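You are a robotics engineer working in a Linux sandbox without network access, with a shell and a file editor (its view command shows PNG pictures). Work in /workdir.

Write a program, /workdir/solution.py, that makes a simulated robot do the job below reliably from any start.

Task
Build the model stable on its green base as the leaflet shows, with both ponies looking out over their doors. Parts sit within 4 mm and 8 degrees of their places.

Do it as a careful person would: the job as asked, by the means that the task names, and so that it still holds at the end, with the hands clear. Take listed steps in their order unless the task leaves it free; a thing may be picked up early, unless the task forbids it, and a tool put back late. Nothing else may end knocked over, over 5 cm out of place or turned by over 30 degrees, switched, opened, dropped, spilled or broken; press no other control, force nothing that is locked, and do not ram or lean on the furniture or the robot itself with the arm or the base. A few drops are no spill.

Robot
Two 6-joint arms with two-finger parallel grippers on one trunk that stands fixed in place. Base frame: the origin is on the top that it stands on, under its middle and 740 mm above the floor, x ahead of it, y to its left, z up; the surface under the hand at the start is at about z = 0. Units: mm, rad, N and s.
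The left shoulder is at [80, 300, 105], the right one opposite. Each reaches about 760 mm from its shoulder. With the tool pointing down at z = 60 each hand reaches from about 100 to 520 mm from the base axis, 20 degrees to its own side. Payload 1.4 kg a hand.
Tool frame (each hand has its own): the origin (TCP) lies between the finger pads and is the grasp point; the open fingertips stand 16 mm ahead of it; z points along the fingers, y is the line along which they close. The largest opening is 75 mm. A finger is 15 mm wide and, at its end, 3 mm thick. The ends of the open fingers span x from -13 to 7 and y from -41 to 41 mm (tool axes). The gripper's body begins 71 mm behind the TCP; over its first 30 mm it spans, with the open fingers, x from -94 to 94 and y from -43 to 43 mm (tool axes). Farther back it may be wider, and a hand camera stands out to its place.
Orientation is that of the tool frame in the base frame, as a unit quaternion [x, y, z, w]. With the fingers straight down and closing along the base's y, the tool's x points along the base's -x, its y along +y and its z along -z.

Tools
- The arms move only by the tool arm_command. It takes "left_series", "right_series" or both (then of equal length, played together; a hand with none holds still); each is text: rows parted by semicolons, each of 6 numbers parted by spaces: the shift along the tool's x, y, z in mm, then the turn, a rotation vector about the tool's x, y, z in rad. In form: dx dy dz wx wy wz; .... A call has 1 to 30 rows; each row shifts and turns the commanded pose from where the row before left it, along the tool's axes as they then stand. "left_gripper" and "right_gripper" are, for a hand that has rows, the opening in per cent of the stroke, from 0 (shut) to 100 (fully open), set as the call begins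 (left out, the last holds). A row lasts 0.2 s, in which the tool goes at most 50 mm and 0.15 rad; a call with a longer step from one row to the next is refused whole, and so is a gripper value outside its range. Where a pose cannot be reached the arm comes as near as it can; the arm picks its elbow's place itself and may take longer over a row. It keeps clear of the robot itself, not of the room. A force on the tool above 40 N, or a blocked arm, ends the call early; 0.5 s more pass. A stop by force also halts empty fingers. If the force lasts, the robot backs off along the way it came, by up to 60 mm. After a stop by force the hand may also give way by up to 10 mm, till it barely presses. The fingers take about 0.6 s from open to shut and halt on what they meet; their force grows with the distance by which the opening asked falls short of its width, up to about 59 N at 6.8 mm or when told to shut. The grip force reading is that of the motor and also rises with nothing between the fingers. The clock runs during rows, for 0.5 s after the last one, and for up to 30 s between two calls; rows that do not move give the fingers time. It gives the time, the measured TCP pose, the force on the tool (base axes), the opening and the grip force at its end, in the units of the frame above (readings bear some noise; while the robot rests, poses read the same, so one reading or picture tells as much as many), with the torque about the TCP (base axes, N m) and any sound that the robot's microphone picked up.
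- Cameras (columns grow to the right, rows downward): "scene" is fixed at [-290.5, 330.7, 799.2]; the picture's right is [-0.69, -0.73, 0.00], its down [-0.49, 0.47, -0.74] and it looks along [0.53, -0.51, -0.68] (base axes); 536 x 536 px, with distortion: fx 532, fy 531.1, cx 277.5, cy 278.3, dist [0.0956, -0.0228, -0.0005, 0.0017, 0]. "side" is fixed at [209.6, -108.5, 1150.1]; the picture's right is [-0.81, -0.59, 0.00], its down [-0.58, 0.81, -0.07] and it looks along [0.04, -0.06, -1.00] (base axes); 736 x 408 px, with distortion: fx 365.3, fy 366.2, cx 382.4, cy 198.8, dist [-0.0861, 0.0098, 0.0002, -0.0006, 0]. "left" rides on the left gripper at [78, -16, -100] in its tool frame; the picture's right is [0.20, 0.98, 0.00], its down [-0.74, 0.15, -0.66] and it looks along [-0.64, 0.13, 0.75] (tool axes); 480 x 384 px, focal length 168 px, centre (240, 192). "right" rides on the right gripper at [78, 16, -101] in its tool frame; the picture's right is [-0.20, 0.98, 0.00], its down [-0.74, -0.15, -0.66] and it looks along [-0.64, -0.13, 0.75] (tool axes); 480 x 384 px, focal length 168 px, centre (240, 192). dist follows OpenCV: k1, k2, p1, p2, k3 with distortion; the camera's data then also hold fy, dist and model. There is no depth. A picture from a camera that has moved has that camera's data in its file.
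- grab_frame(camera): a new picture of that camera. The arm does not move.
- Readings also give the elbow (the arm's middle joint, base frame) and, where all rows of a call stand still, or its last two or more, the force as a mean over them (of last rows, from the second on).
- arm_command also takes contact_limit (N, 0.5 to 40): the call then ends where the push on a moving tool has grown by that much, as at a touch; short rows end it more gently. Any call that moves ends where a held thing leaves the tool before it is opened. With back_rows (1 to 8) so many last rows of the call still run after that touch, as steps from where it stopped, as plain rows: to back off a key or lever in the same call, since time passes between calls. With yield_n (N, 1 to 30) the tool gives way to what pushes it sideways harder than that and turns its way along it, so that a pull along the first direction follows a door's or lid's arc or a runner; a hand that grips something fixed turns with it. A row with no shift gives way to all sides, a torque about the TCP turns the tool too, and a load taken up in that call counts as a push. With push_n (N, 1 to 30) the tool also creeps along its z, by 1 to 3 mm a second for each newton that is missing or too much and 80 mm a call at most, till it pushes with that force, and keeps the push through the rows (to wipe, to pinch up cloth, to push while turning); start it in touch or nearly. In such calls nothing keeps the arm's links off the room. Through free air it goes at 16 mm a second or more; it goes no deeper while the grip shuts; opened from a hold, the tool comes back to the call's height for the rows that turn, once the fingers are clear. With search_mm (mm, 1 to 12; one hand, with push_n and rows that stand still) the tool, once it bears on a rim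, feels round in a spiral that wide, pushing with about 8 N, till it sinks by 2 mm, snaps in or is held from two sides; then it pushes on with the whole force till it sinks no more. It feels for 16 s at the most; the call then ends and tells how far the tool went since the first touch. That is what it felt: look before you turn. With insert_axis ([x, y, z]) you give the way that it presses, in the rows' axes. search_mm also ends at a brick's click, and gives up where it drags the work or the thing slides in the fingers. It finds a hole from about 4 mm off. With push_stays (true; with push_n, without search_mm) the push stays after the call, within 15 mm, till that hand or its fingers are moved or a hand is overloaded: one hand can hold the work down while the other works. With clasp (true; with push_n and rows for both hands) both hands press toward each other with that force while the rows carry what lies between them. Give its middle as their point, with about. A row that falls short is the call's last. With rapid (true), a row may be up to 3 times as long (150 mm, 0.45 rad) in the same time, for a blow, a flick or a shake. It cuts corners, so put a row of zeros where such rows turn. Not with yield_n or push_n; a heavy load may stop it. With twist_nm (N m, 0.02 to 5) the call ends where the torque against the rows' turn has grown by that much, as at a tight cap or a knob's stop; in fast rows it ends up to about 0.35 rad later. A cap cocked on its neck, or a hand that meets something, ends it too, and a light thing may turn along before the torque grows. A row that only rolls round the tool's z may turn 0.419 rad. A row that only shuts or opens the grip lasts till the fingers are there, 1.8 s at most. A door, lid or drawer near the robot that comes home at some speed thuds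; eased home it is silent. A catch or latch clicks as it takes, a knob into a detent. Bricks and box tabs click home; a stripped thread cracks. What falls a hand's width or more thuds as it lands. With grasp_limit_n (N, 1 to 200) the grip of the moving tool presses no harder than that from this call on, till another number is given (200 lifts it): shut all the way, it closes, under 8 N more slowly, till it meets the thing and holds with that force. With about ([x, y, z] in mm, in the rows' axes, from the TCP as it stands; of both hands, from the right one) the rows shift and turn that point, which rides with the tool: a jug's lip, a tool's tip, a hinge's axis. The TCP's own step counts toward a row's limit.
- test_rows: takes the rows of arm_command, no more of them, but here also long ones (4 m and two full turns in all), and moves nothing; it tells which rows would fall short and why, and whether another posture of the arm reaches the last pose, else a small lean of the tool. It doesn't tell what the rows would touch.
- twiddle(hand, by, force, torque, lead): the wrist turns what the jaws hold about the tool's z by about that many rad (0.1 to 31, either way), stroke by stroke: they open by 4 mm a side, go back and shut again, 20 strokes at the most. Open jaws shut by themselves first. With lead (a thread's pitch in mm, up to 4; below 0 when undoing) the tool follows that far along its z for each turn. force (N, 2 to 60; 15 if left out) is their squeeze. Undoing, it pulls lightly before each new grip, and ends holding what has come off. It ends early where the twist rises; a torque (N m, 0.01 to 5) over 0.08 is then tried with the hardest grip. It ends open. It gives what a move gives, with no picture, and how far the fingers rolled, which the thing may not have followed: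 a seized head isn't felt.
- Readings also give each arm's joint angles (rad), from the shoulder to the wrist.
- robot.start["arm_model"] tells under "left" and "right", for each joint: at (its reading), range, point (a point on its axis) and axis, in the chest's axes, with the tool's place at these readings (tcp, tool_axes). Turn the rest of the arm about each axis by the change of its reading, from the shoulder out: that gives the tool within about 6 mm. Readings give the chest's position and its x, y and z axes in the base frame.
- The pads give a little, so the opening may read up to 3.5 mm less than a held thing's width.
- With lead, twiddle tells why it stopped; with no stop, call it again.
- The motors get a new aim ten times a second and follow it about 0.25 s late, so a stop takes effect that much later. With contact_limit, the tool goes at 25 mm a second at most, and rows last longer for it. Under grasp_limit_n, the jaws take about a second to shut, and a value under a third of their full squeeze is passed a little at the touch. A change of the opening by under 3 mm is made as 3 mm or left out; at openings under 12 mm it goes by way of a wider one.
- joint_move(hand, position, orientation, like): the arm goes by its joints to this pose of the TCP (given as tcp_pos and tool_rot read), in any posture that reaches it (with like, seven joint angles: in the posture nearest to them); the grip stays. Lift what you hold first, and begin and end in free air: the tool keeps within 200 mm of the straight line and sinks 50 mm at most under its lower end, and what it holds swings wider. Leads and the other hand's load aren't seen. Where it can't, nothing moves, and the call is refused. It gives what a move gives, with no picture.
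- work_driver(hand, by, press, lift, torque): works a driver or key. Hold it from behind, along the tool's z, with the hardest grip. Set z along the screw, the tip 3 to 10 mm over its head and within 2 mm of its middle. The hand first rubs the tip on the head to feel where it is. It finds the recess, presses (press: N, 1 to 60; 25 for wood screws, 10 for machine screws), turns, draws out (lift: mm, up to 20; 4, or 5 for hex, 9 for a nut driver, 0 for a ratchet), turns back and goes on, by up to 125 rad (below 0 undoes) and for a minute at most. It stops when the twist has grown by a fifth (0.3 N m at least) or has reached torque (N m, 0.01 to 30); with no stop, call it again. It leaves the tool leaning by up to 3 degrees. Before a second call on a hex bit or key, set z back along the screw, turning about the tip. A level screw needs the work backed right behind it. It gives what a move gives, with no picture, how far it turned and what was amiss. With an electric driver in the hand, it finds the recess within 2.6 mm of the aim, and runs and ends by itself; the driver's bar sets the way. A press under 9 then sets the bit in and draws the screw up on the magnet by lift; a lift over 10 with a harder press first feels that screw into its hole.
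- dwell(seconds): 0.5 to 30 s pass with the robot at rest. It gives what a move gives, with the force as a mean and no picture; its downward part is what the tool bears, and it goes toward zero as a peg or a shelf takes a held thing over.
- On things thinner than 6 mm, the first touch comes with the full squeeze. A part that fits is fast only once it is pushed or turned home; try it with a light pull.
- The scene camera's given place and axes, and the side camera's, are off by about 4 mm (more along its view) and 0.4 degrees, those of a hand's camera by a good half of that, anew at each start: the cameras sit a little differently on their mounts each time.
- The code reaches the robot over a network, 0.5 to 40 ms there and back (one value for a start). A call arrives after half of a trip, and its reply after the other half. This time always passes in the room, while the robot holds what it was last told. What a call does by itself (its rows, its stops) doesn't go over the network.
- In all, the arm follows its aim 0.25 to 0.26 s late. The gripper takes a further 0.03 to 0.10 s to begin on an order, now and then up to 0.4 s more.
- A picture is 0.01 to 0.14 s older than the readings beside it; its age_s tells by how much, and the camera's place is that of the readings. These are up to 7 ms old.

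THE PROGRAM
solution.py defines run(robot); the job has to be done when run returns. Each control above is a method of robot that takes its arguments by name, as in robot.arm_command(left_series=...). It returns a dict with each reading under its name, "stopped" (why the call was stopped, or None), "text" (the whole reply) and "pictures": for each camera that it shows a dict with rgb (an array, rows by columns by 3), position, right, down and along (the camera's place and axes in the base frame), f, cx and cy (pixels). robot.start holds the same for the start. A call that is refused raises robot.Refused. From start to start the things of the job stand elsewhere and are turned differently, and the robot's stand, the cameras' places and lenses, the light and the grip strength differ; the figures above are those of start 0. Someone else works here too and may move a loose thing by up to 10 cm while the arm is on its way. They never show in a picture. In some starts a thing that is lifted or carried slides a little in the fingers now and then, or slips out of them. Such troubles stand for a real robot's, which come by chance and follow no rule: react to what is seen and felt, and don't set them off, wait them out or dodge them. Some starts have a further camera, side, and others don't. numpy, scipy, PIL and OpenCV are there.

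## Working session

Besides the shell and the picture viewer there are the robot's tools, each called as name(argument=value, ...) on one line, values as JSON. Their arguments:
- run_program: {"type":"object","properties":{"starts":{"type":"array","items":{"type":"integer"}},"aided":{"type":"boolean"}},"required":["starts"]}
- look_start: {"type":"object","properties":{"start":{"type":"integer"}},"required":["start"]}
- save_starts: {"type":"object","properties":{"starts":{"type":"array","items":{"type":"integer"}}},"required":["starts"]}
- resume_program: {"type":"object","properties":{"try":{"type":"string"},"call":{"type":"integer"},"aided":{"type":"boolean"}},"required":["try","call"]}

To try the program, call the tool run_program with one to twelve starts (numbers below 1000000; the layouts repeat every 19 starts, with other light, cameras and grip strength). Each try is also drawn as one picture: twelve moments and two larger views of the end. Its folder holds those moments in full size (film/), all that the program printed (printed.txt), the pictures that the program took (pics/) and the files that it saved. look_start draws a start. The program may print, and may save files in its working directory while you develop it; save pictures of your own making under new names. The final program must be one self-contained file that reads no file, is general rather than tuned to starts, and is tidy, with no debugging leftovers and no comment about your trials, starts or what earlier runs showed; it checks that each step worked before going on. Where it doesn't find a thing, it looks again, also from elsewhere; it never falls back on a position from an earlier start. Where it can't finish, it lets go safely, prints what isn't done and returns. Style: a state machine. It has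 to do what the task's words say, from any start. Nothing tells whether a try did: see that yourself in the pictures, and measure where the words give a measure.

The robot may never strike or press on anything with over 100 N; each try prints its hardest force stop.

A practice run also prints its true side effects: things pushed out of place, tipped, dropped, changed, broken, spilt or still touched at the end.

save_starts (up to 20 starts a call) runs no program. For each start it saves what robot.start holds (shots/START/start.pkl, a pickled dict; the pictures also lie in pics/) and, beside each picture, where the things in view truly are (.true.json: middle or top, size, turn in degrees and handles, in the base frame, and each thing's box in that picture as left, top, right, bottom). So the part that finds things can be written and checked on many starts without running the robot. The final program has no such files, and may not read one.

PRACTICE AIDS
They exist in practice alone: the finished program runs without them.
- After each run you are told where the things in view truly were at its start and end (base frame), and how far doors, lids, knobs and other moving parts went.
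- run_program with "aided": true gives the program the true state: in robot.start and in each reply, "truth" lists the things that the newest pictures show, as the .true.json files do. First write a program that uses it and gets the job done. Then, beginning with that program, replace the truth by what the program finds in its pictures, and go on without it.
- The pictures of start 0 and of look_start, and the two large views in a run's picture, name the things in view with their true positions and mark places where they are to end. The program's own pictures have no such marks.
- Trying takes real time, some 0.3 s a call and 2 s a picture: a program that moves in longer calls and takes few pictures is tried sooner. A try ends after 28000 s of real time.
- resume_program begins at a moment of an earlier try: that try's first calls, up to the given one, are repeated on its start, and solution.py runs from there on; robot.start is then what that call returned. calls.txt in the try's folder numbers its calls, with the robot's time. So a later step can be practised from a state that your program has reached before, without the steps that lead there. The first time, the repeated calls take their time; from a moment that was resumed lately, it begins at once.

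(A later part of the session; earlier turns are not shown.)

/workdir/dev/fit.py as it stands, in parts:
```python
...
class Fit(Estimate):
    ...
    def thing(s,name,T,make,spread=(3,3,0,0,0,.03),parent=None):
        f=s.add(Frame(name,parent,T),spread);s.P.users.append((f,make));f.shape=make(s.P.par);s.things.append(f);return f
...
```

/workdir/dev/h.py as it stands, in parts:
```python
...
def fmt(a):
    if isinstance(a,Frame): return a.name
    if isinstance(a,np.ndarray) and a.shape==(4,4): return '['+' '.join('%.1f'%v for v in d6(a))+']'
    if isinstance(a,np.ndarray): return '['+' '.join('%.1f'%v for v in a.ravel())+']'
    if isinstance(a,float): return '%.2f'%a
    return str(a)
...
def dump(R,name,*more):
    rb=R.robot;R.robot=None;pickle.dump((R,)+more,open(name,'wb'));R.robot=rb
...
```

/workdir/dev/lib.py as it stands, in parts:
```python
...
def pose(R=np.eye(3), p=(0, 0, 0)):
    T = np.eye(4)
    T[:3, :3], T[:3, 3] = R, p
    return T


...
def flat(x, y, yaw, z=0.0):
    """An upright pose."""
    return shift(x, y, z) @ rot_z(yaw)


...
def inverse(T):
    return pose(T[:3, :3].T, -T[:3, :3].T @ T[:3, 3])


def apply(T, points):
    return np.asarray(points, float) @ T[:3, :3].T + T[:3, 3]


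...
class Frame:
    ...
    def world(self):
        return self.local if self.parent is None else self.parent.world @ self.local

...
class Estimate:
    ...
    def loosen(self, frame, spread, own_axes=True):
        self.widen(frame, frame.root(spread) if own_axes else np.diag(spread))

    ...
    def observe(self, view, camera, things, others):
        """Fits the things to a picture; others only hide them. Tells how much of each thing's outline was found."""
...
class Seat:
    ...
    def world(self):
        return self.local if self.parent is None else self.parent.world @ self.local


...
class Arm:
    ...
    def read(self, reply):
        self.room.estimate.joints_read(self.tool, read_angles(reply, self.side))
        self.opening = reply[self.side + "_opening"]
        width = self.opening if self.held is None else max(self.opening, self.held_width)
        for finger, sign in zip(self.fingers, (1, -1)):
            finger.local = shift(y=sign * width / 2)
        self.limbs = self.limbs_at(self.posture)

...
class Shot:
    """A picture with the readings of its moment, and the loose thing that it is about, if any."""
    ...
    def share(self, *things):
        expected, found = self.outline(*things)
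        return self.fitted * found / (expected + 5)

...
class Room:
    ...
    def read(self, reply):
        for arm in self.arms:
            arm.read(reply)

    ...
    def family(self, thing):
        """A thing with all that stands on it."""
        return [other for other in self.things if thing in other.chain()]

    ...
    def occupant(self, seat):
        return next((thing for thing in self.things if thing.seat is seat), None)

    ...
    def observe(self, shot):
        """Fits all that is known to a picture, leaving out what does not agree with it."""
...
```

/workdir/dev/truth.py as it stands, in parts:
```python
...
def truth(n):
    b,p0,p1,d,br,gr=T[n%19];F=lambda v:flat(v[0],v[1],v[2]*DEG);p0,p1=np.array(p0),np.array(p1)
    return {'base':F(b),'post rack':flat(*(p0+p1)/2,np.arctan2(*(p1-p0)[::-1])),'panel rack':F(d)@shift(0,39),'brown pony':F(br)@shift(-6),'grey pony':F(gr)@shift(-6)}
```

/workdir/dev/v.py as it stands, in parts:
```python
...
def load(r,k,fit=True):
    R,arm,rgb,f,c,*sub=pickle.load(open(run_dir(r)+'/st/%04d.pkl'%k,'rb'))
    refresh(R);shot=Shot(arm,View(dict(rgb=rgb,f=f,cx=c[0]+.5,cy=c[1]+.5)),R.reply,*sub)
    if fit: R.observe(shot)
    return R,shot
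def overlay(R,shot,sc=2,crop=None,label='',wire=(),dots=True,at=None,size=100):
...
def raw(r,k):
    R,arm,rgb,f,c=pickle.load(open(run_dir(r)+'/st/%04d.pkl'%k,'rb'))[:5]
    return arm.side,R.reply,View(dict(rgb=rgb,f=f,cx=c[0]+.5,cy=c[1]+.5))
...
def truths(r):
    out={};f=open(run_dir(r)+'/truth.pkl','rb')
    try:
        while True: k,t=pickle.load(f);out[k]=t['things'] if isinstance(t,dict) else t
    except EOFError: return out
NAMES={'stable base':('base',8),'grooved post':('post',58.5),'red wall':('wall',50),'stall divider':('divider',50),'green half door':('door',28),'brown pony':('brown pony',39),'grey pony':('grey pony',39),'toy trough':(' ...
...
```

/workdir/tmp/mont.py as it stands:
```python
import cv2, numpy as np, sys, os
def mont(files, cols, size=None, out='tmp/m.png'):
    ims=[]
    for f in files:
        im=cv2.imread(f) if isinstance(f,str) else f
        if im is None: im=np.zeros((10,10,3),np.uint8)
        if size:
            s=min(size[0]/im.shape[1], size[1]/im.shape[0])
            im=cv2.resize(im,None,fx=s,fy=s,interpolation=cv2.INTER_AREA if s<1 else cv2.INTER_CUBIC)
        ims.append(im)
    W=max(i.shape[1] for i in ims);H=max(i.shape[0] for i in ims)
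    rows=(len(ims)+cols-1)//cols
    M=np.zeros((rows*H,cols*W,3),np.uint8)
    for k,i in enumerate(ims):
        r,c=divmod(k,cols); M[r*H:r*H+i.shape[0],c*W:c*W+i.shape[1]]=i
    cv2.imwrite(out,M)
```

```bash
cd /workdir; cat > tmp/tr.py <<'E'
# truth of the parts on the base, in the true base's frame, whenever it changes
from v import *
r=sys.argv[1];lo,hi=map(int,sys.argv[2:4]);last={}
for k,T in sorted(truths(r).items()):
    if not lo<=k<=hi: continue
    b=[t for t in T if t['name']=='stable base']
    if b: B=flat(*b[0]['centre'][:2],b[0]['yaw']*DEG)
    out=[]
    if b and (last.get('b') is None or norm(np.r_[b[0]['centre'],b[0]['yaw']]-last['b'])>1.5): last['b']=np.r_[b[0]['centre'],b[0]['yaw']];out.append('BASE %s'%last['b'])
    if 'b' not in last: continue
    for t in T:
        p=apply(inverse(B),t['centre']);n=t['name'].split()[-1]
        if n!='base' and abs(p[0])<140 and abs(p[1])<110:
            key=(n,round(p[0]/55),round((p[1]-25)/55));v=np.r_[p,t.get('tilt') or 0]
            if key not in last or abs(v-last[key]).max()>1.7: last[key]=v;out.append('%s(%.0f %.0f %.0f t%d)'%(n,*v))
    if out: print(k,' '.join(out))
E
./r tmp/tr.py 030_start191 440 590; cat > tmp/t.py <<'E'
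from v import *
r='030_start191';ims=[]
for k in (531,555,563,569,573,586):
    R,shot=load(r,k)
    ims.append(overlay(R,shot,2,label=k,crop=(120,60,240,220)))
mont(ims,3)
E
./r tmp/t.py
```

```text
441 BASE [ 329. -292.    8. -135.] post(110 -30 63 t0) post(-0 -30 63 t0) post(110 81 63 t0) post(-0 81 63 t0) post(-110 -30 63 t0) post(-110 81 63 t0) pony(-55 20 51 t0) pony(54 21 51 t0)
456 divider(1 27 185 t5)
458 divider(4 26 178 t5)
460 divider(0 28 178 t5)
462 divider(3 24 176 t5)
464 divider(-1 28 184 t4)
466 divider(1 28 176 t5)
468 divider(2 25 169 t5)
470 divider(-3 31 172 t5)
472 divider(2 28 161 t1)
474 divider(1 25 131 t1)
476 divider(1 25 94 t1)
478 divider(1 26 67 t1)
505 wall(-109 25 186 t5)
507 wall(-110 25 180 t4)
517 wall(-110 24 174 t4)
519 wall(-109 21 172 t4)
521 wall(-112 25 164 t0)
523 wall(-110 26 132 t0)
525 post(-110 81 63 t2) wall(-109 27 98 t0)
527 wall(-110 26 66 t0)
531 post(-110 81 63 t0)
555 wall(-53 83 191 t3)
557 wall(-52 81 182 t3)
565 wall(-52 81 172 t4)
567 wall(-49 79 172 t4)
569 post(1 -30 63 t2) post(2 81 63 t3) wall(-50 84 162 t1)
571 post(4 81 63 t5) wall(-48 82 139 t1) divider(4 26 66 t4)
573 post(3 -30 63 t4) wall(-50 81 105 t1)
575 post(-115 -30 63 t5) post(-116 81 63 t6) wall(-51 82 77 t2) wall(-115 26 66 t5)
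```

View /workdir/tmp/m.png

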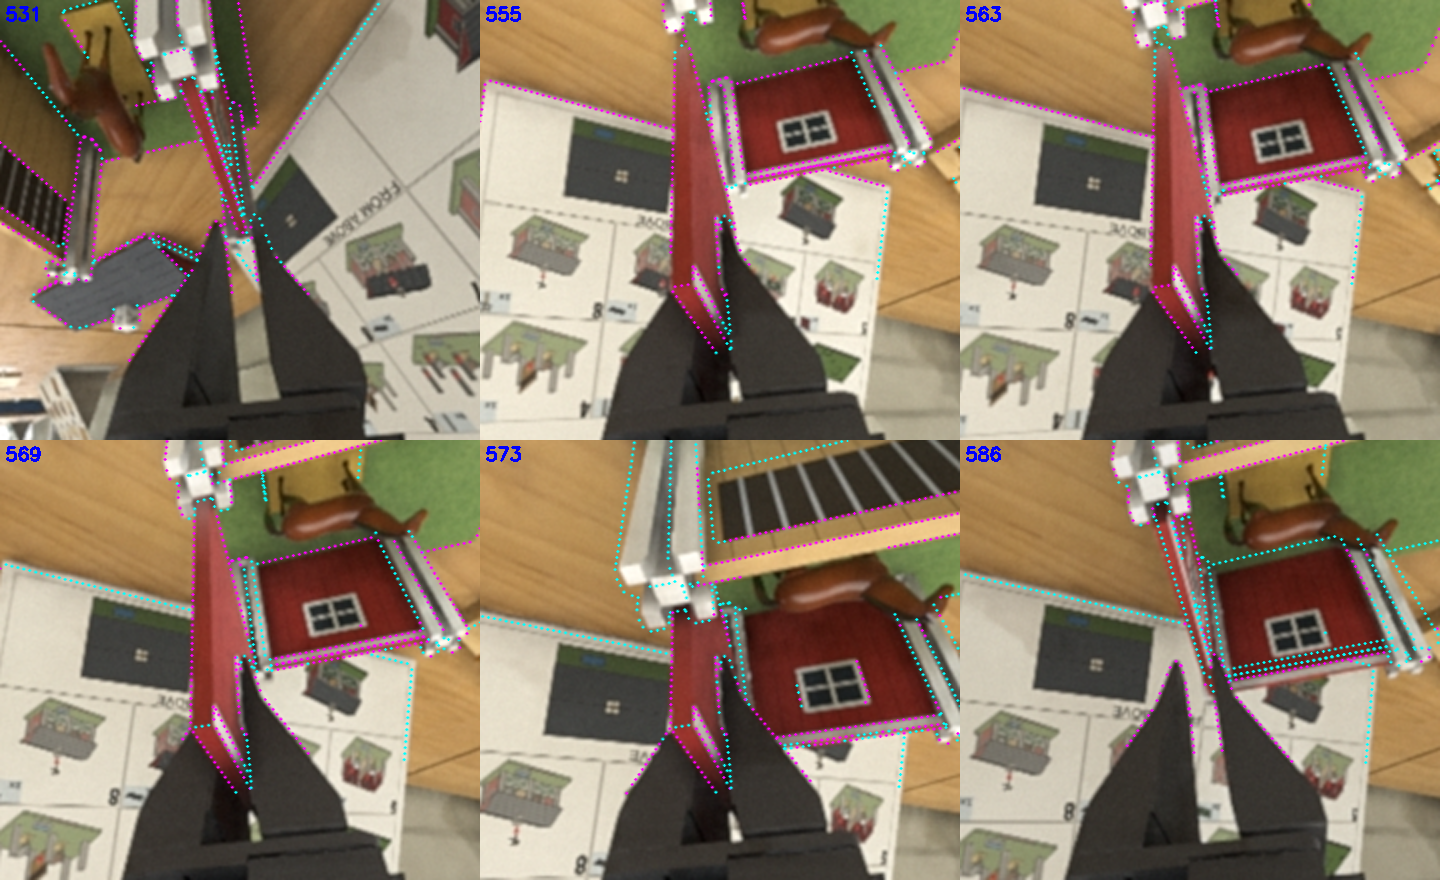

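```bash
cd /workdir; ./r tmp/tr.py 030_start195 430 612 | cut -c1-200; awk '$1>=433 && $1<=612' runs/030_start195/log.txt | grep -v '>\|take\|refit\|set\|hover' | cut -c1-110
```

```text
431 BASE [303. 230.   8. -56.] post(-109 -30 63 t0) post(0 -30 63 t0) post(-109 80 63 t0) post(1 80 63 t0) post(110 -30 63 t0) post(111 80 63 t0) divider(0 24 66 t0) pony(-55 20 51 t0) pony(55 19 51 t
450 wall(107 18 187 t4)
452 wall(111 19 185 t4)
454 wall(110 20 180 t4)
458 post(108 -31 63 t2) wall(107 21 169 t3)
460 post(108 -33 63 t4) wall(106 16 169 t3)
462 post(110 -33 63 t3) wall(109 18 162 t0)
464 post(110 -32 63 t1) post(111 81 63 t2) wall(109 23 125 t1)
466 post(109 -33 63 t3) wall(109 22 98 t1)
468 post(109 -36 63 t7) post(111 86 63 t6) wall(109 23 76 t1)
479 post(110 -30 63 t0) post(111 79 63 t0) wall(111 24 66 t0)
500 wall(46 77 187 t4)
502 wall(53 80 182 t4)
504 wall(52 76 174 t4)
506 post(-1 -31 63 t2) post(-1 80 63 t2) wall(49 76 175 t4) divider(-2 24 66 t2)
508 post(0 -30 63 t0) wall(53 79 172 t2) divider(-0 24 66 t0)
510 post(1 80 63 t0) wall(52 78 179 t1)
512 wall(50 76 178 t3)
514 wall(53 80 180 t4)
516 wall(53 78 169 t3)
518 post(-1 -31 63 t2) post(-1 79 63 t3) wall(47 77 171 t3) divider(-2 24 66 t2)
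520 wall(50 80 160 t1)
522 wall(54 78 132 t0)
524 post(112 -30 63 t2) post(114 79 63 t3) wall(54 78 97 t1) wall(113 24 66 t3)
526 post(-0 80 63 t1) post(110 -30 63 t0) post(111 79 63 t0) wall(55 79 66 t0) wall(111 24 66 t0)
530 post(0 -30 63 t0) divider(0 24 66 t0)
549 wall(-65 77 183 t3)
551 wall(-59 77 177 t4)
553 wall(-57 80 181 t4)
555 wall(-58 79 177 t4)
557 wall(-56 80 179 t4)
559 wall(-56 78 175 t4)
561 post(-110 82 63 t2) wall(-60 80 175 t4)
563 post(-108 84 63 t4) wall(-53 83 172 t2)
565 post(-109 80 63 t1) wall(-54 84 180 t2)
567 wall(-56 78 179 t3)
569 wall(-57 82 183 t4)
571 wall(-57 80 180 t4)
573 wall(-57 78 175 t4)
575 wall(-61 80 170 t4)
577 post(-111 80 63 t2) wall(-59 79 160 t0)
579 wall(-56 80 136 t1)
581 post(-109 81 63 t0) wall(-54 80 97 t0)
583 wall(-54 80 66 t0)
606 BASE [254. 161.   8. -59.] post(1 -35 63 t5) post(-109 75 63 t6) post(3 74 63 t6) post(111 -35 63 t4) post(113 75 63 t5) wall(-53 74 66 t6) wall(58 75 67 t5) wall(112 19 70 t4) divider(2 19 71 t5)
608 BASE [184.  79.   8. -94.] post(-108 -36 63 t5) post(4 -34 63 t6) post(-110 85 63 t6) post(3 84 63 t6) post(112 -29 63 t2) post(112 84 63 t5) wall(-55 85 67 t6) wall(58 84 69 t5) wall(112 26 66 t2
610 door(-72 16 100 t40) door(-33 20 108 t40)
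612 wall(-120 -39 156 t1) door(-72 16 100 t40) door(-33 20 108 t39)
433 inspect wall 162 147 826 679
433 ===== wall [110.0 25.0] left True [19.5 0.0 53.7 -0.0 -156.0 -0.0] 3.31
444 opening 4.0
446 in hand wall [0.0 0.2 -2.2 -0.3 -0.6 -0.1] 113 99 opening 4.0
446 signs [-1.0 0.0]
450 hold [19.1 0.4 51.6 -0.2 -156.5 0.3] 112 94 617 525
458 dip [-0.5 4.3 -5.6 4.6] [0.5 -3.6 0.2]
460 push [-4.9 4.7 -5.9 5.1] [0.7 -3.8 0.2]
462 righted [-5.8 2.2 -9.5 2.1] [0.1 0.1 -0.1]
464 lower [-1.9 1.7 -45.5 2.0] [0.7 0.5 0.2]
466 lower [-2.1 1.7 -73.5 1.7] [-0.4 0.1 0.0]
468 lower [-2.0 1.1 -95.7 1.1] [-0.7 -0.1 0.0]
468 STICKS
471 lower [-2.0 0.9 -96.5 1.0] [-0.4 -0.0 0.0]
471 STICKS
474 lower [-2.0 0.8 -96.7 0.8] [-0.3 -0.0 0.0]
474 STICKS
479 left wall [-0.1 0.1 -0.3 -0.3 -0.0 -0.1] 62 41
481 inspect wall 153 147 709 658
481 ===== wall [55.0 80.0] left True [30.5 0.0 78.4 -0.0 -156.0 -0.0] 5.28
494 opening 4.0
496 in hand wall [-0.2 0.1 -1.2 -0.1 -0.5 0.0] 126 107 opening 4.0
496 signs [-1.0 0.0]
500 hold [29.6 0.1 77.5 0.0 -156.5 0.1] 122 100 535 391
504 dip [0.0 -3.7 -1.0 -4.0] [0.2 -4.3 -0.2]
506 push [-0.4 -3.6 0.3 -3.7] [0.3 -5.1 -0.0]
508 righted [0.5 0.0 -1.2 0.1] [1.3 -1.4 0.1]
508 RETRY
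510 hold [29.7 0.1 77.4 -0.0 -156.5 0.1] 124 103 564 423
516 dip [0.6 -0.9 -5.7 -1.4] [-0.2 -3.9 -0.3]
518 push [-1.4 -1.5 -2.6 -2.3] [-0.1 -4.4 -0.5]
520 righted [-5.7 -0.0 -11.2 0.6] [0.1 0.4 0.4]
522 lower [-0.1 -1.0 -40.0 -2.1] [0.1 0.6 -0.6]
524 lower [0.5 -0.1 -74.0 -0.8] [0.8 -0.2 -0.4]
526 lower [0.3 -0.4 -106.1 -0.7] [0.3 -0.1 -0.2]
530 left wall [0.0 -0.0 -0.4 0.1 -0.1 -0.1] 69 42
532 inspect wall 167 35 525 378
532 ===== wall [-55.0 80.0] left True [38.5 0.0 74.7 -0.0 -150.0 -0.0] 6.11
545 opening 4.2
547 in hand wall [-0.7 -0.0 -1.9 -0.1 -0.4 0.1] 120 101 opening 4.0
547 signs [-1.0 0.0]
549 hold [37.3 0.1 73.2 0.0 -150.4 0.2] 119 96 547 362
559 dip [3.2 -0.9 0.4 -1.5] [1.0 -4.5 -0.3]
561 push [-1.4 1.6 -0.4 1.5] [0.5 -4.5 -0.0]
563 righted [3.3 4.8 -0.6 4.6] [2.0 -1.5 -0.1]
563 RETRY
565 hold [37.2 0.1 73.2 0.0 -150.4 0.2] 118 98 566 373
573 dip [2.8 -1.5 0.1 -1.3] [0.5 -4.5 0.1]
575 push [-1.5 -0.7 -5.2 -1.1] [-0.1 -4.1 -0.2]
577 righted [-2.6 -0.6 -11.2 -0.4] [-0.0 -0.1 0.1]
579 lower [-1.1 0.5 -35.9 0.1] [1.2 -0.1 -0.2]
581 lower [1.3 -0.3 -74.8 -1.0] [-0.0 -0.1 -0.4]
583 lower [0.3 0.2 -105.3 -0.2] [0.2 -0.1 -0.2]
587 left wall [-0.0 0.1 -0.2 -0.2 0.1 -0.3] 69 41
589 inspect wall 166 39 336 205
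589 ===== wall [-110.0 25.0] left True [19.5 0.0 53.7 -0.0 -156.0 -0.0] 2.11
600 opening 4.2
602 TRACK wall 0.10 [2.7 0.0 2.7 0.0 -0.5 0.0]
602 UNFITTED
602 in hand wall [-1.8 0.0 -2.6 0.0 -0.3 0.0] 108 93 opening 4.2
602 signs [1.0 0.0]
606 hold [17.5 0.0 51.2 -0.0 -156.3 -0.0] 112 91 698 2
606 TROUBLE the base is not where it was
608 inspect base 249 3 702 24
610 inspect base 157 4 724 16
612 inspect base 164 3 484 9
612 SEEK base
612 TROUBLE the base is not where it was
```

View /workdir/runs/030_start195/film.png

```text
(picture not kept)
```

```bash
cd /workdir; awk '($1>=532 && $1<=547)||($1>=589 && $1<=602)' runs/030_start195/log.txt | cut -c1-110; cat > tmp/t.py <<'E'
from v import *
r='030_start195';ims=[]
for k in (532,589,594,596,598,602):
    R,shot=load(r,k)
    print(k,[(t['name'][-4:],t['centre'],t['yaw'],t.get('tilt')) for t in truths(r)[k] if t['centre'][1]>450])
    ims.append(overlay(R,shot,1.5,label=k,crop=(80,20,320,260)))
mont(ims,3)
E
./r tmp/t.py
```

```text
532 refit panel rack 0.71 0.70
532 inspect wall 167 35 525 378
532 refit wall 0.21 0.94
532 ===== wall [-55.0 80.0] left True [38.5 0.0 74.7 -0.0 -150.0 -0.0] 6.11
532 > pick
537 take wall [2.0 -0.0 1.6 0.1 0.8 -0.1] 115 83 787 625
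539 take wall [-0.9 0.5 2.9 0.5 0.2 0.1] 133 99 816 648
541 take wall [1.6 0.9 4.1 0.5 0.2 -0.1] 146 102 809 615
543 take wall [1.3 -0.4 2.1 0.4 0.2 -0.3] 133 104 773 635
545 opening 4.2
547 in hand wall [-0.7 -0.0 -1.9 -0.1 -0.4 0.1] 120 101 opening 4.0
547 > place
547 set
547 signs [-1.0 0.0]
589 refit panel rack 0.60 0.60
589 inspect wall 166 39 336 205
589 refit wall 0.23 0.93
589 ===== wall [-110.0 25.0] left True [19.5 0.0 53.7 -0.0 -156.0 -0.0] 2.11
589 > pick
594 take wall [-2.8 1.0 -1.3 -0.5 -0.5 -0.0] 101 73 648 534
596 take wall [-1.2 1.1 -0.1 -0.1 -0.0 0.3] 135 98 688 577
598 take wall [-1.4 -0.6 1.0 0.1 -0.2 0.3] 137 102 661 593
600 opening 4.2
602 TRACK wall 0.10 [2.7 0.0 2.7 0.0 -0.5 0.0]
602 UNFITTED
602 in hand wall [-1.8 0.0 -2.6 0.0 -0.3 0.0] 108 93 opening 4.2
602 > place
602 set
602 signs [1.0 0.0]
532 [('wall', [159.0, 683.0, 55.0], 33.0, 0), ('wall', [177.0, 655.0, 55.0], 33.0, 7), ('door', [264.0, 519.0, 33.0], 32.0, 0), ('door', [285.0, 486.0, 33.0], 32.0, 0)]
589 [('wall', [156.0, 688.0, 55.0], 33.0, 7), ('door', [264.0, 519.0, 33.0], 33.0, 0), ('door', [285.0, 486.0, 33.0], 33.0, 0)]
594 [('wall', [156.0, 688.0, 55.0], 33.0, 7), ('door', [264.0, 519.0, 33.0], 33.0, 0), ('door', [285.0, 486.0, 33.0], 33.0, 0)]
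596 [('wall', [156.0, 688.0, 55.0], 33.0, 7), ('door', [264.0, 519.0, 33.0], 33.0, 0), ('door', [285.0, 486.0, 33.0], 33.0, 0)]
598 [('wall', [156.0, 688.0, 55.0], 33.0, 7), ('door', [264.0, 519.0, 33.0], 33.0, 0), ('door', [285.0, 486.0, 33.0], 33.0, 0)]
602 [('wall', [152.0, 700.0, 79.0], 32.0, 4), ('door', [257.0, 530.0, 44.0], 32.0, 6), ('door', [278.0, 497.0, 42.0], 32.0, 6)]
```

View /workdir/tmp/m.png

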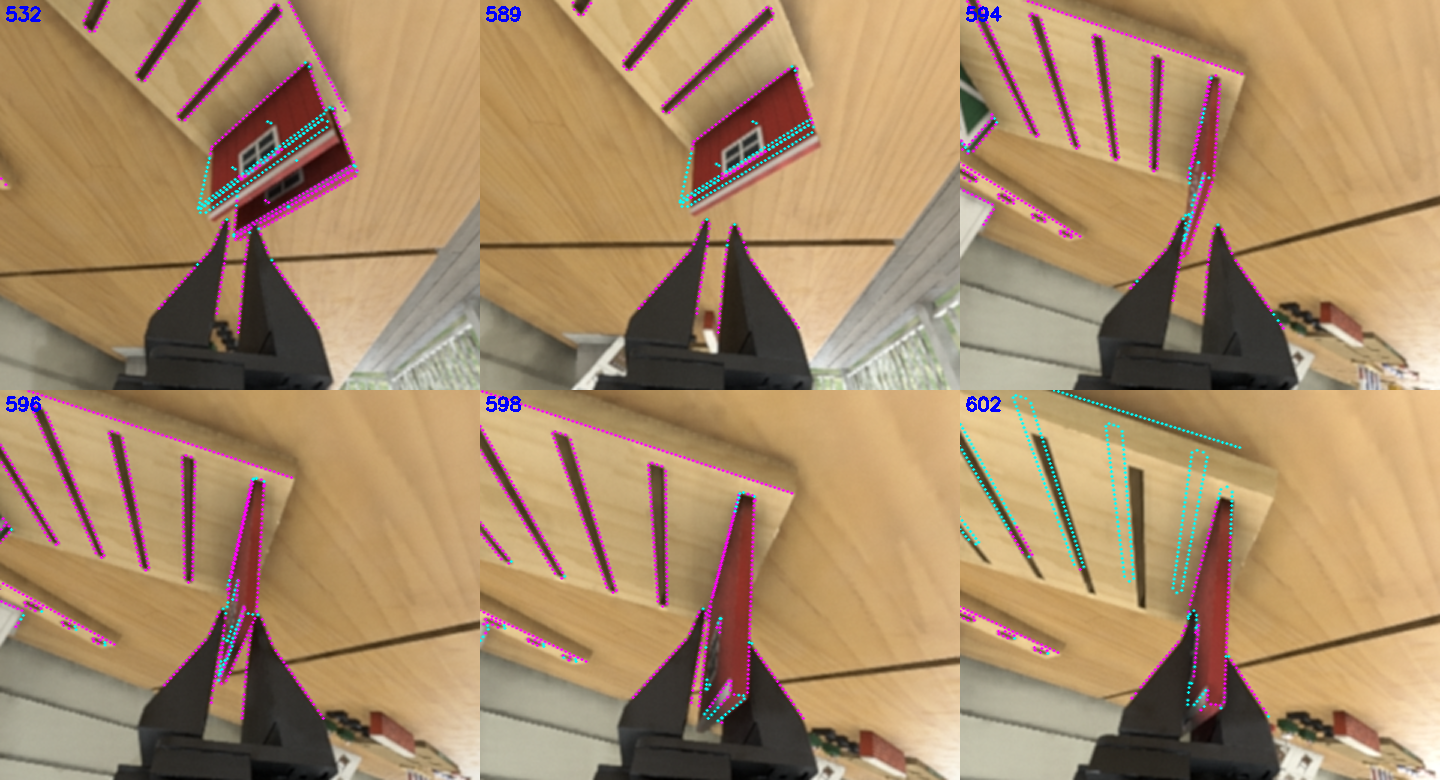

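```bash
cd /workdir; cat > tmp/ins.py <<'E'
# panel insertions into the stable: estimate against truth (x = inset of the low corner, y sideways)
from v import *
import re
rows=[]
for r in sys.argv[1:]:
  for d in sorted(glob.glob('/workdir/runs/%s*'%r)):
    on=False;cur=[]
    for l in open(d+'/log.txt'):
        w=l.split()
        if len(w)<2: continue
        if w[1]=='=====':
            on=w[2] in('wall','divider','door') and 'True' in w;name=w[2];seat=re.findall(r'-?\d+\.\d',l)[:2]
        if not on: continue
        if w[1] in('hover','dip','push','righted','lower'):
            v=list(map(float,re.findall(r'-?\d+\.\d',l)))
            if w[1]=='hover': n=cur[0][2]+1 if cur and cur[-1][0]=='hover' else 1;cur=[('hover',v,n,int(w[0]))]
            else: cur.append((w[1],v,0,int(w[0])))
        if w[1] in('RETRY','left') and cur:
            rows.append((d[-3:],name,seat,cur,w[1]));cur=[]
pickle.dump(rows,open('/workdir/tmp/ins.pkl','wb'))
for d,name,seat,cur,end in rows:
    bad=end=='RETRY' or min(c[1][0] for c in cur[:4])<-3.5 or len(cur)>7
    if bad: print(d,cur[0][3],name[:4],'n%d'%cur[0][2],' '.join('%s(%.1f %.1f %.0f %.1f)'%(c[0][0],*c[1][:4]) for c in cur[:4]),end,len(cur))
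A=np.array([[c[1][:4] for c in cur[:4]] for *_,cur,_ in rows if len(cur)>=4]);print(len(rows),len(A));print(A.mean(0));print(A.std(0));print(np.diff(A,axis=1).std(0))
E
./r tmp/ins.py 029 030 026
```

```text
114 504 wall n2 h(2.1 0.4 7 0.4) d(3.0 -0.1 -6 -0.7) p(0.5 -0.4 -6 -1.7) r(-4.0 -4.5 -10 -3.2) left 7
116 518 wall n3 h(3.1 0.3 5 0.1) d(3.5 -0.1 -4 0.1) p(0.3 -1.2 -5 -1.7) r(3.7 6.5 -4 6.9) RETRY 4
116 667 wall n5 h(2.7 0.5 3 0.5) d(1.5 1.4 -2 0.6) p(-5.8 0.2 -2 -0.0) r(-3.4 0.3 -8 0.5) left 7
118 430 wall n4 h(3.6 0.3 6 0.1) d(2.3 -1.2 -4 -1.4) p(-4.0 -0.1 -4 0.2) r(-3.0 2.0 -7 2.3) left 7
118 610 door n4 h(2.9 -0.5 4 -0.4) d(2.0 1.2 -6 0.2) p(-4.3 1.3 -5 1.5) r(-1.1 0.3 -7 -0.3) left 7
118 647 door n1 h(1.4 0.2 7 -0.1) d(4.0 0.4 -4 1.7) p(-3.6 2.4 -3 2.6) r(-2.4 0.7 -8 0.9) left 7
191 563 wall n4 h(1.8 0.5 7 0.5) d(1.4 -0.0 -3 -0.4) p(-1.3 1.3 -4 1.3) r(-0.0 -0.9 -12 -1.2) left 9
191 666 wall n5 h(2.7 0.5 6 0.3) d(2.6 -0.0 -2 -0.1) p(-3.5 -5.6 -2 -5.2) r(-5.3 -4.8 2 -4.7) RETRY 4
191 678 wall n2 h(4.1 0.4 5 0.8) d(3.5 0.9 -2 0.9) p(-3.2 -3.2 -0 -3.8) r(-2.6 -0.7 -2 -0.7) RETRY 4
191 694 wall n4 h(2.1 -0.1 4 -0.4) d(2.6 0.8 -3 0.9) p(-1.9 -0.2 -2 -0.1) r(-2.8 -0.8 -2 -0.6) RETRY 4
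191 704 wall n1 h(2.4 -0.7 5 -0.2) d(2.5 -0.5 -3 -0.5) p(-3.1 -1.5 -2 -1.6) r(-3.5 -0.9 -2 -0.9) RETRY 4
191 716 wall n2 h(3.5 -0.1 4 0.2) d(3.2 0.3 -3 0.4) p(-3.4 0.5 -2 0.8) r(-4.2 0.4 -2 0.2) RETRY 4
191 732 wall n2 h(1.3 -0.1 4 0.1) d(1.9 0.1 -4 0.0) p(-3.4 0.6 -4 -0.0) r(-4.0 0.9 -10 0.3) left 7
191 812 wall n3 h(1.8 0.5 6 0.7) d(3.3 0.2 -2 -1.0) p(-7.3 -2.1 -1 -2.4) r(-3.0 -1.4 -7 -0.9) left 9
191 858 door n3 h(3.8 -0.6 5 -0.3) d(2.6 0.2 -2 0.6) p(-1.3 -2.3 -3 -2.1) r(-1.9 -2.1 -5 -3.4) RETRY 4
191 870 door n2 h(2.5 -0.3 4 -0.3) d(1.5 0.9 -5 0.4) p(-3.9 -0.7 -4 -1.0) r(-0.0 -2.1 -11 -3.1) left 7
191 908 door n1 h(3.2 -0.3 6 -0.5) d(4.7 -0.3 -3 0.0) p(1.5 -0.8 -9 -0.2) r(-1.3 -0.6 -10 -0.8) left 8
193 832 door n4 h(2.7 -0.4 5 -0.4) d(2.7 0.6 -6 0.8) p(-5.1 0.3 -1 0.6) r(-3.8 0.0 -9 0.4) left 7
195 456 wall n3 h(1.6 -0.3 5 -0.1) d(-0.5 4.3 -6 4.6) p(-4.9 4.7 -6 5.1) r(-5.8 2.2 -10 2.1) left 9
195 502 wall n1 h(1.5 0.2 6 0.4) d(0.0 -3.7 -1 -4.0) p(-0.4 -3.6 0 -3.7) r(0.5 0.0 -1 0.1) RETRY 4
195 514 wall n2 h(1.0 0.1 5 0.3) d(0.6 -0.9 -6 -1.4) p(-1.4 -1.5 -3 -2.3) r(-5.7 -0.0 -11 0.6) left 7
195 557 wall n4 h(2.5 0.1 4 -0.3) d(3.2 -0.9 0 -1.5) p(-1.4 1.6 -0 1.5) r(3.3 4.8 -1 4.6) RETRY 4
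197 414 divi n1 h(3.2 0.1 5 0.3) d(3.2 0.2 -9 0.4) p(-6.1 -3.1 -1 -3.0) r(-2.9 0.2 -17 -0.2) left 7
197 550 wall n3 h(2.5 0.2 6 0.6) d(2.0 -0.4 -5 -0.4) p(-3.5 -1.0 -6 -1.0) r(3.9 9.5 -4 9.2) RETRY 4
197 614 wall n5 h(3.1 -0.4 -0 -0.4) d(4.0 -0.2 -4 -0.4) p(-8.1 -2.4 -1 -2.2) r(-1.0 1.0 -9 0.6) left 7
199 421 divi n2 h(2.8 -0.4 6 -0.6) d(1.4 -0.3 -3 -0.2) p(-2.7 -0.3 -5 -0.6) r(-4.2 0.3 -9 0.1) left 7
199 460 wall n1 h(1.0 -0.1 6 -0.1) d(2.1 -0.1 -5 -0.5) p(-3.4 2.4 -0 2.4) r(-9.8 2.4 -1 3.5) RETRY 4
199 472 wall n2 h(2.3 0.6 5 0.6) d(2.8 -0.6 -5 -0.4) p(-2.9 0.6 -4 1.1) r(-3.6 -0.7 -11 -0.2) left 7
101 475 divi n1 h(3.1 0.7 6 0.7) d(2.2 -0.4 -3 -0.3) p(-1.9 -0.6 -4 -1.3) r(-4.2 -0.6 -13 -0.7) left 7
102 444 divi n1 h(2.0 -0.7 5 -0.7) d(2.6 -0.9 -6 -0.7) p(-5.0 0.3 -2 1.0) r(-2.0 -0.1 -13 0.3) left 7
106 467 divi n1 h(1.6 -0.4 4 -0.7) d(1.6 -0.3 -2 -0.6) p(-2.7 0.0 -3 -0.3) r(-4.1 0.2 -11 0.2) left 7
106 629 wall n3 h(3.4 0.7 3 0.5) d(1.6 -0.9 -2 -0.4) p(-3.9 0.8 -3 1.0) r(-3.2 0.3 -10 0.1) left 7
108 505 wall n4 h(2.8 0.7 4 0.5) d(1.9 -1.1 -4 -1.1) p(-3.9 -2.3 -5 -1.9) r(-3.2 0.1 -11 0.4) left 7
108 586 wall n2 h(3.1 0.0 6 -0.2) d(2.5 1.0 -3 1.3) p(-5.3 -3.2 -6 -3.8) r(-2.3 0.5 -12 0.3) left 7
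108 634 wall n5 h(-0.1 1.2 11 1.1) d(2.0 0.2 -4 -0.0) p(-4.0 1.6 -6 1.2) r(-2.1 -0.3 -10 -0.1) left 7
88 88
[[ 2.4  0.   5.   0. ]
 [ 2.4 -0.1 -3.7 -0.2]
 [-2.2 -0.2 -3.8 -0.3]
 [-2.1  0.2 -9.   0.3]]
[[0.9 0.7 1.4 0.7]
 [1.  1.  1.6 1.1]
 [1.8 1.8 1.8 1.9]
 [1.9 1.8 3.2 1.9]]
[[1.2 1.2 2.1 1.3]
 [2.  1.7 2.  1.8]
 [2.1 2.4 3.1 2.5]]
```

```bash
cd /workdir; cat > tmp/sway.py <<'E'
# replays panel insertions with different sway models; compares with the truth
from v import *
rows=pickle.load(open('/workdir/tmp/ins.pkl','rb'))
def cases():
    for d,name,seat,cur,end in rows:
        r=glob.glob('/workdir/runs/0[23]*start'+d)[0]
        if not os.path.exists(r+'/truth.pkl') or (d=='191' and cur[0][3]>600): continue
        yield r,name,np.array(seat,float),[c[3] for c in cur],[c[0] for c in cur]
def nearest(r,k,name,p):
    c=[t for t in truths(r).get(k,[]) if NAMES.get(t['name'],('',))[0]==name]
    t=min(c,key=lambda t:norm(t['centre']-p),default=None)
    return t if t and norm(t['centre']-p)<20 else None
def run(case,model):
    r,name,xy,ks,labels=case
    R,shot=load(r,ks[0],False);arm=shot.arm;thing=arm.held
    seat=next(s for s in sum(R.steps,[]) if norm(s.local[:2,3]-xy)<1 and s.kind is thing.kind);posts=[R.occupant(s) for s in seat.between]
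    model(R,posts,'start');R.observe(shot);out=[]
    for k,label in zip(ks,labels):
        if k!=ks[0]:
            side,reply,view=raw(r,k);R.reply=reply;R.read(reply);R.estimate.loosen(R.base,0.5*R.ON_TABLE);model(R,posts,label)
            shot=Shot(arm,view,reply,R.base);R.observe(shot)
        e=[]
        for t in [thing]+posts:
            mid=apply(t.world,(0,0,{'post':58.5,'door':28}.get(t.name,50)));tr=nearest(r,k,t.name,mid)
            e.append((mid-tr['centre'])@seat.world[:3,:3] if tr else np.full(3,np.nan))
        ins=[]
        for p,s in zip(posts,(-1,1)):
            c=apply(inverse(seat.world@pose(p=0*UP)),apply(thing.world,[(50.5,0,0),(-50.5,0,0)]));c=c[np.argmax(c[:,0]*s)]
            z=min(c[2],106)+11;ax=apply(inverse(seat.world)@p.world,(0,0,z));ins+=[(ax[0]-c[0])*s-4.5,c[1]-ax[1]]
        out.append((label,k,np.array(e),shot.share(*R.family(R.base)),np.array(ins)))
    return out
def m0(R,posts,label): pass
def mk(a,b):
    def m(R,posts,label):
        for t in R.family(R.base):
            if t.kind in(POST,WALL,DIVIDER,DOOR) and label!='start':
                s=a if t in posts else b
                R.estimate.loosen(t,(0,0,0,s,s,0) if t.kind is POST else (30*s,15*s,0,s,0,s/2))
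    return m
if __name__=='__main__':
    C=list(cases())[:int(sys.argv[1])];res={}
    for nm,m in dict(m0=m0,a=mk(.015,0),b=mk(.015,.01),c=mk(.03,.015)).items():
        t0=time.time();O=res[nm]=[run(c,m) for c in C]
        for lab in('dip','push','righted','lower'):
            E=np.array([o[2]-np.nanmean(O1[0][2][1:],0)*(1,1,0) for O1 in O for o in O1 if o[0]==lab]);sh=np.mean([o[3] for O1 in O for o in O1 if o[0]==lab])
            print(nm,lab,'wall rms',np.sqrt(np.nanmean(E[:,0]**2,0)).round(2).tolist(),'max',np.nanmax(abs(E[:,0]),0),'posts',np.sqrt(np.nanmean(E[:,1:]**2,(0,1))).round(2).tolist(),'share %.2f'%sh,'%.0fs'%(time.time()-t0))
    pickle.dump((C,res),open('/workdir/tmp/sway.pkl','wb'))
E
./r tmp/sway.py 60 2>&1 | grep -v Warn
```

```text
m0 dip wall rms [0.88, 0.52, 1.0] max [2.1 1.7 3.1] posts [0.36, 0.44, 0.35] share 0.81 130s
m0 push wall rms [1.03, 0.56, 0.97] max [2.5 1.4 2.9] posts [1.09, 0.73, 0.35] share 0.77 130s
m0 righted wall rms [0.93, 0.71, 1.15] max [2.2 2.1 5.2] posts [1.46, 0.95, 0.35] share 0.77 130s
m0 lower wall rms [1.11, 0.88, 1.41] max [4.2 2.4 6.5] posts [2.36, 0.9, 0.34] share 0.76 130s
a dip wall rms [0.88, 0.51, 1.0] max [2.2 1.7 3.1] posts [0.36, 0.4, 0.35] share 0.82 128s
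a push wall rms [1.06, 0.56, 0.96] max [2.7 1.4 2.8] posts [1.08, 0.57, 0.34] share 0.79 128s
a righted wall rms [0.92, 0.71, 1.15] max [2.3 1.8 5.1] posts [1.48, 0.77, 0.34] share 0.79 128s
a lower wall rms [1.19, 0.78, 1.37] max [5.4 2.2 6.3] posts [2.42, 0.84, 0.33] share 0.78 128s
b dip wall rms [0.87, 0.52, 0.93] max [2.2 1.7 2.8] posts [0.32, 0.4, 0.35] share 0.83 121s
b push wall rms [0.97, 0.56, 0.76] max [2.7 1.4 2.6] posts [0.82, 0.51, 0.34] share 0.83 121s
b righted wall rms [0.97, 0.68, 1.0] max [2.5 1.6 5.1] posts [0.77, 0.83, 0.34] share 0.83 121s
b lower wall rms [1.02, 0.79, 1.18] max [3.2 1.9 6.1] posts [1.34, 0.86, 0.33] share 0.82 121s
c dip wall rms [0.87, 0.52, 0.9] max [2.2 1.7 2.7] posts [0.38, 0.4, 0.35] share 0.83 121s
c push wall rms [0.97, 0.56, 0.74] max [2.6 1.4 2.5] posts [0.81, 0.49, 0.34] share 0.84 121s
c righted wall rms [0.97, 0.68, 1.0] max [2.5 1.6 5.2] posts [0.79, 0.9, 0.33] share 0.83 121s
c lower wall rms [1.03, 0.81, 1.19] max [3.2 2.  6.2] posts [1.39, 0.92, 0.32] share 0.83 121s
```

```bash
cd /workdir; cat > tmp/t.py <<'E'
from v import *
C,res=pickle.load(open('/workdir/tmp/sway.pkl','rb'))
for c,O in zip(C,res['b']):
    L=[o for o in O if o[0] in('righted','lower')]
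    worst=max(max(o[4][0],o[4][2]) for o in L);lat=max(max(abs(o[4][1]),abs(o[4][3])) for o in L)
    if worst>2.6 or lat>2.6: print(c[0][-3:],L[0][1],c[1][:4],' '.join(fmt(o[4]) for o in L[:4]))
print(len(C))
for c,O in zip(C,res['b']):
    for o in O:
        if abs(o[2][0,2])>2.6 : print(c[0][-3:],o[0],o[1],fmt(o[2][0]),'%.2f'%o[3],end='; ')
E
./r tmp/t.py
```

```text
114 510 wall [-0.2 -0.2 3.1 -3.4] [-0.1 0.0 2.1 -0.5] [0.3 -0.1 -0.3 0.2] [0.6 -0.3 -0.6 0.4]
114 547 wall [2.9 -2.0 0.4 -1.0] [2.4 0.5 0.3 -0.3] [0.8 0.5 0.2 -0.8] [0.3 -0.1 -0.2 -0.9]
114 594 door [1.6 0.0 0.4 -0.2] [3.2 0.2 -2.0 -0.2] [3.2 0.2 -2.6 -0.2] [3.5 0.1 -2.7 -0.3]
114 632 door [3.5 -0.1 -2.6 -0.7] [1.2 0.2 -0.6 0.1] [0.1 0.2 0.4 -0.0] [-0.1 0.4 0.4 0.2]
116 484 divi [2.7 0.2 -2.3 -0.2] [0.8 -0.1 -0.6 0.1] [0.6 -0.1 -0.3 0.1] [0.0 -0.2 -0.0 0.7]
116 524 wall [4.0 6.8 -3.3 6.0]
116 538 wall [-0.9 0.6 1.6 5.2] [0.2 0.4 0.1 1.0] [0.4 0.5 -0.7 1.7] [0.7 0.4 -0.9 1.0]
116 627 wall [-3.1 -0.2 2.6 0.2] [0.3 -0.5 -0.3 0.2] [1.0 -0.4 -0.8 0.5] [0.1 -0.4 0.0 0.3]
116 673 wall [3.7 0.4 -2.3 0.2] [0.9 0.5 -0.1 -0.1] [1.8 -0.2 -1.0 0.1] [-0.3 0.3 0.5 1.3]
118 436 wall [2.9 -2.0 -0.7 -0.3] [1.0 0.7 -0.4 0.7] [-1.4 0.6 1.2 0.6] [-0.8 0.6 0.5 0.7]
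118 482 wall [-0.1 -0.7 3.2 -0.6] [0.5 -0.4 0.4 0.3] [0.9 0.2 -0.7 0.3] [1.1 0.0 -0.9 0.3]
118 653 door [3.6 0.2 -3.1 0.1] [0.8 -0.5 -0.6 -0.8] [0.0 0.1 -0.1 -0.1] [-0.1 0.1 0.1 -0.0]
191 569 wall [3.1 3.5 -0.6 0.6] [4.8 3.0 -0.7 0.7] [3.1 2.0 -0.5 0.9] [1.5 1.5 -0.3 0.9]
193 527 wall [-3.3 -0.1 5.3 -1.0] [-1.0 -0.4 2.3 -0.9] [-0.9 0.1 0.9 0.2] [-1.1 0.0 1.1 0.2]
193 744 wall [2.7 0.2 -1.8 0.3] [2.0 -0.3 -1.9 -0.1] [-0.5 0.1 -0.1 -0.1] [0.1 -0.0 -0.7 -0.3]
193 838 door [-3.4 0.3 3.7 -0.2] [0.4 -0.1 -0.6 -0.3] [0.7 -0.0 -0.8 -0.3] [0.8 -0.0 -1.0 -0.4]
195 462 wall [-0.1 0.8 4.4 2.2] [0.3 1.0 0.7 2.4] [-0.1 0.7 1.4 2.1] [0.1 0.7 1.6 1.2]
195 508 wall [1.5 -3.0 -0.2 0.2]
195 520 wall [-0.1 0.5 5.6 0.9] [0.3 -0.2 1.8 -1.5] [-0.0 -0.3 1.6 -0.6] [0.0 -0.3 0.2 0.1]
195 563 wall [1.4 -2.3 -4.3 4.7]
196 446 divi [3.0 -0.8 -2.6 -0.4] [0.4 0.1 0.3 0.6] [0.1 0.2 0.1 0.6] [-0.3 -0.1 0.3 0.3]
196 487 wall [-0.2 -0.9 3.2 -0.7] [1.2 -0.7 -0.7 -0.2] [0.8 -0.6 -0.5 -0.6] [-0.3 -0.4 0.2 -0.0]
196 571 wall [-3.3 0.6 3.1 0.7] [-1.9 0.5 1.2 0.5] [-0.2 0.1 -0.2 0.1] [-0.4 0.4 0.5 0.8]
197 420 divi [3.1 -0.2 -2.4 -0.3] [-0.1 -0.8 0.3 -1.5] [0.0 -0.7 -0.2 -0.9] [0.5 -0.6 -0.5 0.3]
197 466 wall [1.5 -0.3 2.1 0.1] [1.7 -0.6 -1.0 -0.6] [3.3 -1.0 -3.3 -0.5] [2.0 -1.0 -1.9 -0.6]
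197 512 wall [-1.9 0.7 5.8 1.8] [-2.1 -0.1 5.7 -1.8] [-2.2 0.5 4.5 -0.8] [-2.3 0.9 2.8 0.1]
197 556 wall [6.1 9.8 -3.8 8.3]
197 570 wall [-0.5 0.3 1.4 3.7] [0.4 -0.6 -1.5 -0.7] [-0.9 -0.5 0.5 -0.8] [0.4 -0.5 -0.5 -0.7]
197 664 door [2.7 -0.1 0.2 1.1] [2.7 -0.1 -0.8 0.2] [2.4 0.2 -1.8 0.6] [2.2 0.3 -1.8 0.4]
197 704 door [3.7 0.2 -2.8 0.1] [-0.1 0.0 1.2 -0.1] [-0.3 0.2 0.6 -0.1] [-0.5 0.2 0.8 0.1]
199 427 divi [-2.2 0.2 3.3 0.0] [1.9 0.3 -2.4 -0.4] [0.2 -0.1 -0.4 -0.7] [-0.7 0.1 0.4 -0.6]
199 466 wall [10.2 3.6 -10.6 2.4]
199 478 wall [4.2 -0.3 -2.5 -0.8] [-0.3 -0.6 0.5 -0.7] [-0.2 -0.5 0.4 -0.3] [-0.2 -0.5 0.2 -0.0]
199 518 wall [3.4 1.3 -1.5 -0.1] [3.8 1.8 -1.5 0.4] [3.4 -0.1 -1.7 -0.4] [2.3 0.9 -1.8 0.1]
199 638 door [1.6 0.9 2.7 0.8] [-0.1 1.3 2.9 0.9] [-1.3 -0.5 2.9 0.7] [-0.3 -0.3 1.5 0.2]
60
114 righted 594 [-1.2 -1.2 5.1] 0.90; 114 lower 596 [-2.5 -0.4 5.2] 0.88; 114 lower 598 [-2.0 -0.8 5.8] 0.81; 114 lower 600 [-1.9 -1.0 6.1] 0.85; 199 hover 632 [-2.4 1.8 3.6] 0.90; 199 dip 634 [-2.2 1.7 2.8] 0.90; 199 lower 644 [-1.7 -0.1 5.1] 0.86; 
```

```bash
cd /workdir; ./r tmp/tr.py 030_start191 959 1104 | grep BASE | cut -c1-50; awk '($1>=1070 && $1<=1104)' runs/030_start191/log.txt | grep -v refit | cut -c1-110; echo; awk '($1>=774 && $1<=850)' runs/030_start196/log.txt | grep -v 'refit\|take' | cut -c1-110
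```

```text
959 BASE [ 330. -292.    8. -135.] post(4 -29 63 t
1071 righted [-0.8 1.3 6.2 2.4] [1.8 0.8 0.2]
1071 RETRY
1073 hold [37.4 0.1 51.8 107.0 -106.6 -34.9] 189 163 115 47
1075 hover [2.7 0.8 4.5 1.6] [-2.3 -1.1 0.1]
1077 dip [4.4 1.0 1.0 2.2] [-1.9 -0.6 0.3]
1079 push [3.5 -0.2 0.1 1.7] [-2.0 -0.7 0.4]
1081 righted [-0.1 -2.9 1.5 1.9] [1.3 -0.1 1.1]
1081 RETRY
1083 hold [37.4 0.1 51.8 107.0 -106.6 -34.9] 203 175 117 62
1085 hover [1.7 2.6 4.9 2.6] [-2.3 -1.3 -0.0]
1087 dip [1.0 2.4 0.2 1.9] [-2.2 -0.9 -0.1]
1089 push [-0.2 0.8 -0.4 0.6] [-2.0 -1.1 -0.1]
1091 righted [-4.7 2.4 1.9 3.5] [1.5 -0.3 0.2]
1091 RETRY
1092 TROUBLE the roof does not go in
1092 > recover
1095 inspect base 4 0 51 16
1097 inspect base 0 0 48 38
1097 > place
1097 TROUBLE there is no place for the roof
1097 > recover
1099 inspect base 2 0 70 18
1101 inspect base 0 0 48 18
1103 inspect base 10 6 19 10
1103 SEEK base
1103 TROUBLE the base is not where it was
1103 > recover
1103 > survey

774 inspect roof 152 151 152 151
774 ===== roof [0.0 25.0] right True [37.0 0.0 51.0 -0.0 -144.0 -0.0] 2.23
774 > pick
787 opening 26.0
789 in hand roof [-2.2 -0.1 -1.5 -0.0 -0.0 0.0] 182 178 opening 26.0
789 > place
789 set
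789 signs [1.0 1.0]
792 hold [34.9 -0.1 49.5 0.0 -144.0 0.0] 166 157 0 0
794 hover [-1.2 1.8 3.7 2.5] [-2.5 1.8 -0.1]
796 hover [0.5 3.6 2.2 2.6] [-1.9 1.6 0.3]
798 hover [0.6 3.2 3.9 2.7] [-2.2 1.4 0.2]
800 dip [1.0 3.4 -3.6 2.2] [-2.3 1.5 0.3]
802 push [-2.1 -3.2 -5.0 -1.6] [-3.0 1.6 -0.3]
804 righted [3.3 -5.6 -2.3 -3.3] [-1.1 -0.9 -0.5]
804 RETRY
806 hold [35.3 -0.0 49.2 -0.0 -144.0 -0.0] 168 153 0 0
808 hover [0.7 4.1 3.1 2.4] [-2.1 1.3 0.4]
810 hover [0.2 2.9 3.6 2.6] [-2.2 1.5 0.1]
812 dip [0.3 2.8 -2.2 2.9] [-2.2 1.4 0.0]
814 push [-2.7 -3.4 -4.3 -1.3] [-3.1 1.7 -0.4]
816 righted [2.8 -4.3 -2.6 -3.7] [-1.2 -0.6 -0.1]
816 RETRY
818 hold [35.5 0.0 49.1 -0.0 -144.0 -0.0] 165 149 0 0
820 hover [1.3 2.9 5.2 3.6] [-2.1 1.2 -0.1]
822 dip [1.0 2.1 -3.0 1.9] [-2.5 1.4 0.1]
824 push [-2.2 -4.6 -4.6 -2.3] [-3.3 1.6 -0.4]
826 righted [2.5 -4.8 -2.0 -3.5] [-1.2 -0.9 -0.3]
826 RETRY
828 hold [35.6 0.0 49.0 -0.0 -144.0 -0.0] 167 151 0 0
830 hover [1.0 2.3 5.4 2.9] [-2.6 1.3 -0.1]
832 dip [-0.3 -0.0 -3.4 1.5] [-2.4 1.5 -0.3]
834 push [-2.4 -4.2 -4.8 -2.6] [-3.1 1.7 -0.3]
836 righted [3.1 -4.7 -1.8 -4.1] [-1.0 -0.9 -0.2]
836 RETRY
838 hold [35.6 0.1 48.9 -0.0 -144.0 -0.0] 166 151 0 0
840 hover [1.6 0.4 4.9 0.3] [-2.3 1.1 0.1]
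842 dip [-0.3 1.5 -4.7 1.6] [-2.3 1.6 0.0]
844 push [-2.8 -3.8 -6.1 -1.6] [-2.9 1.8 -0.4]
846 righted [1.1 -2.8 -6.5 -0.8] [-0.3 0.1 -0.5]
848 lower [-0.3 -0.8 -6.3 0.4] [0.1 0.0 -0.3]
```

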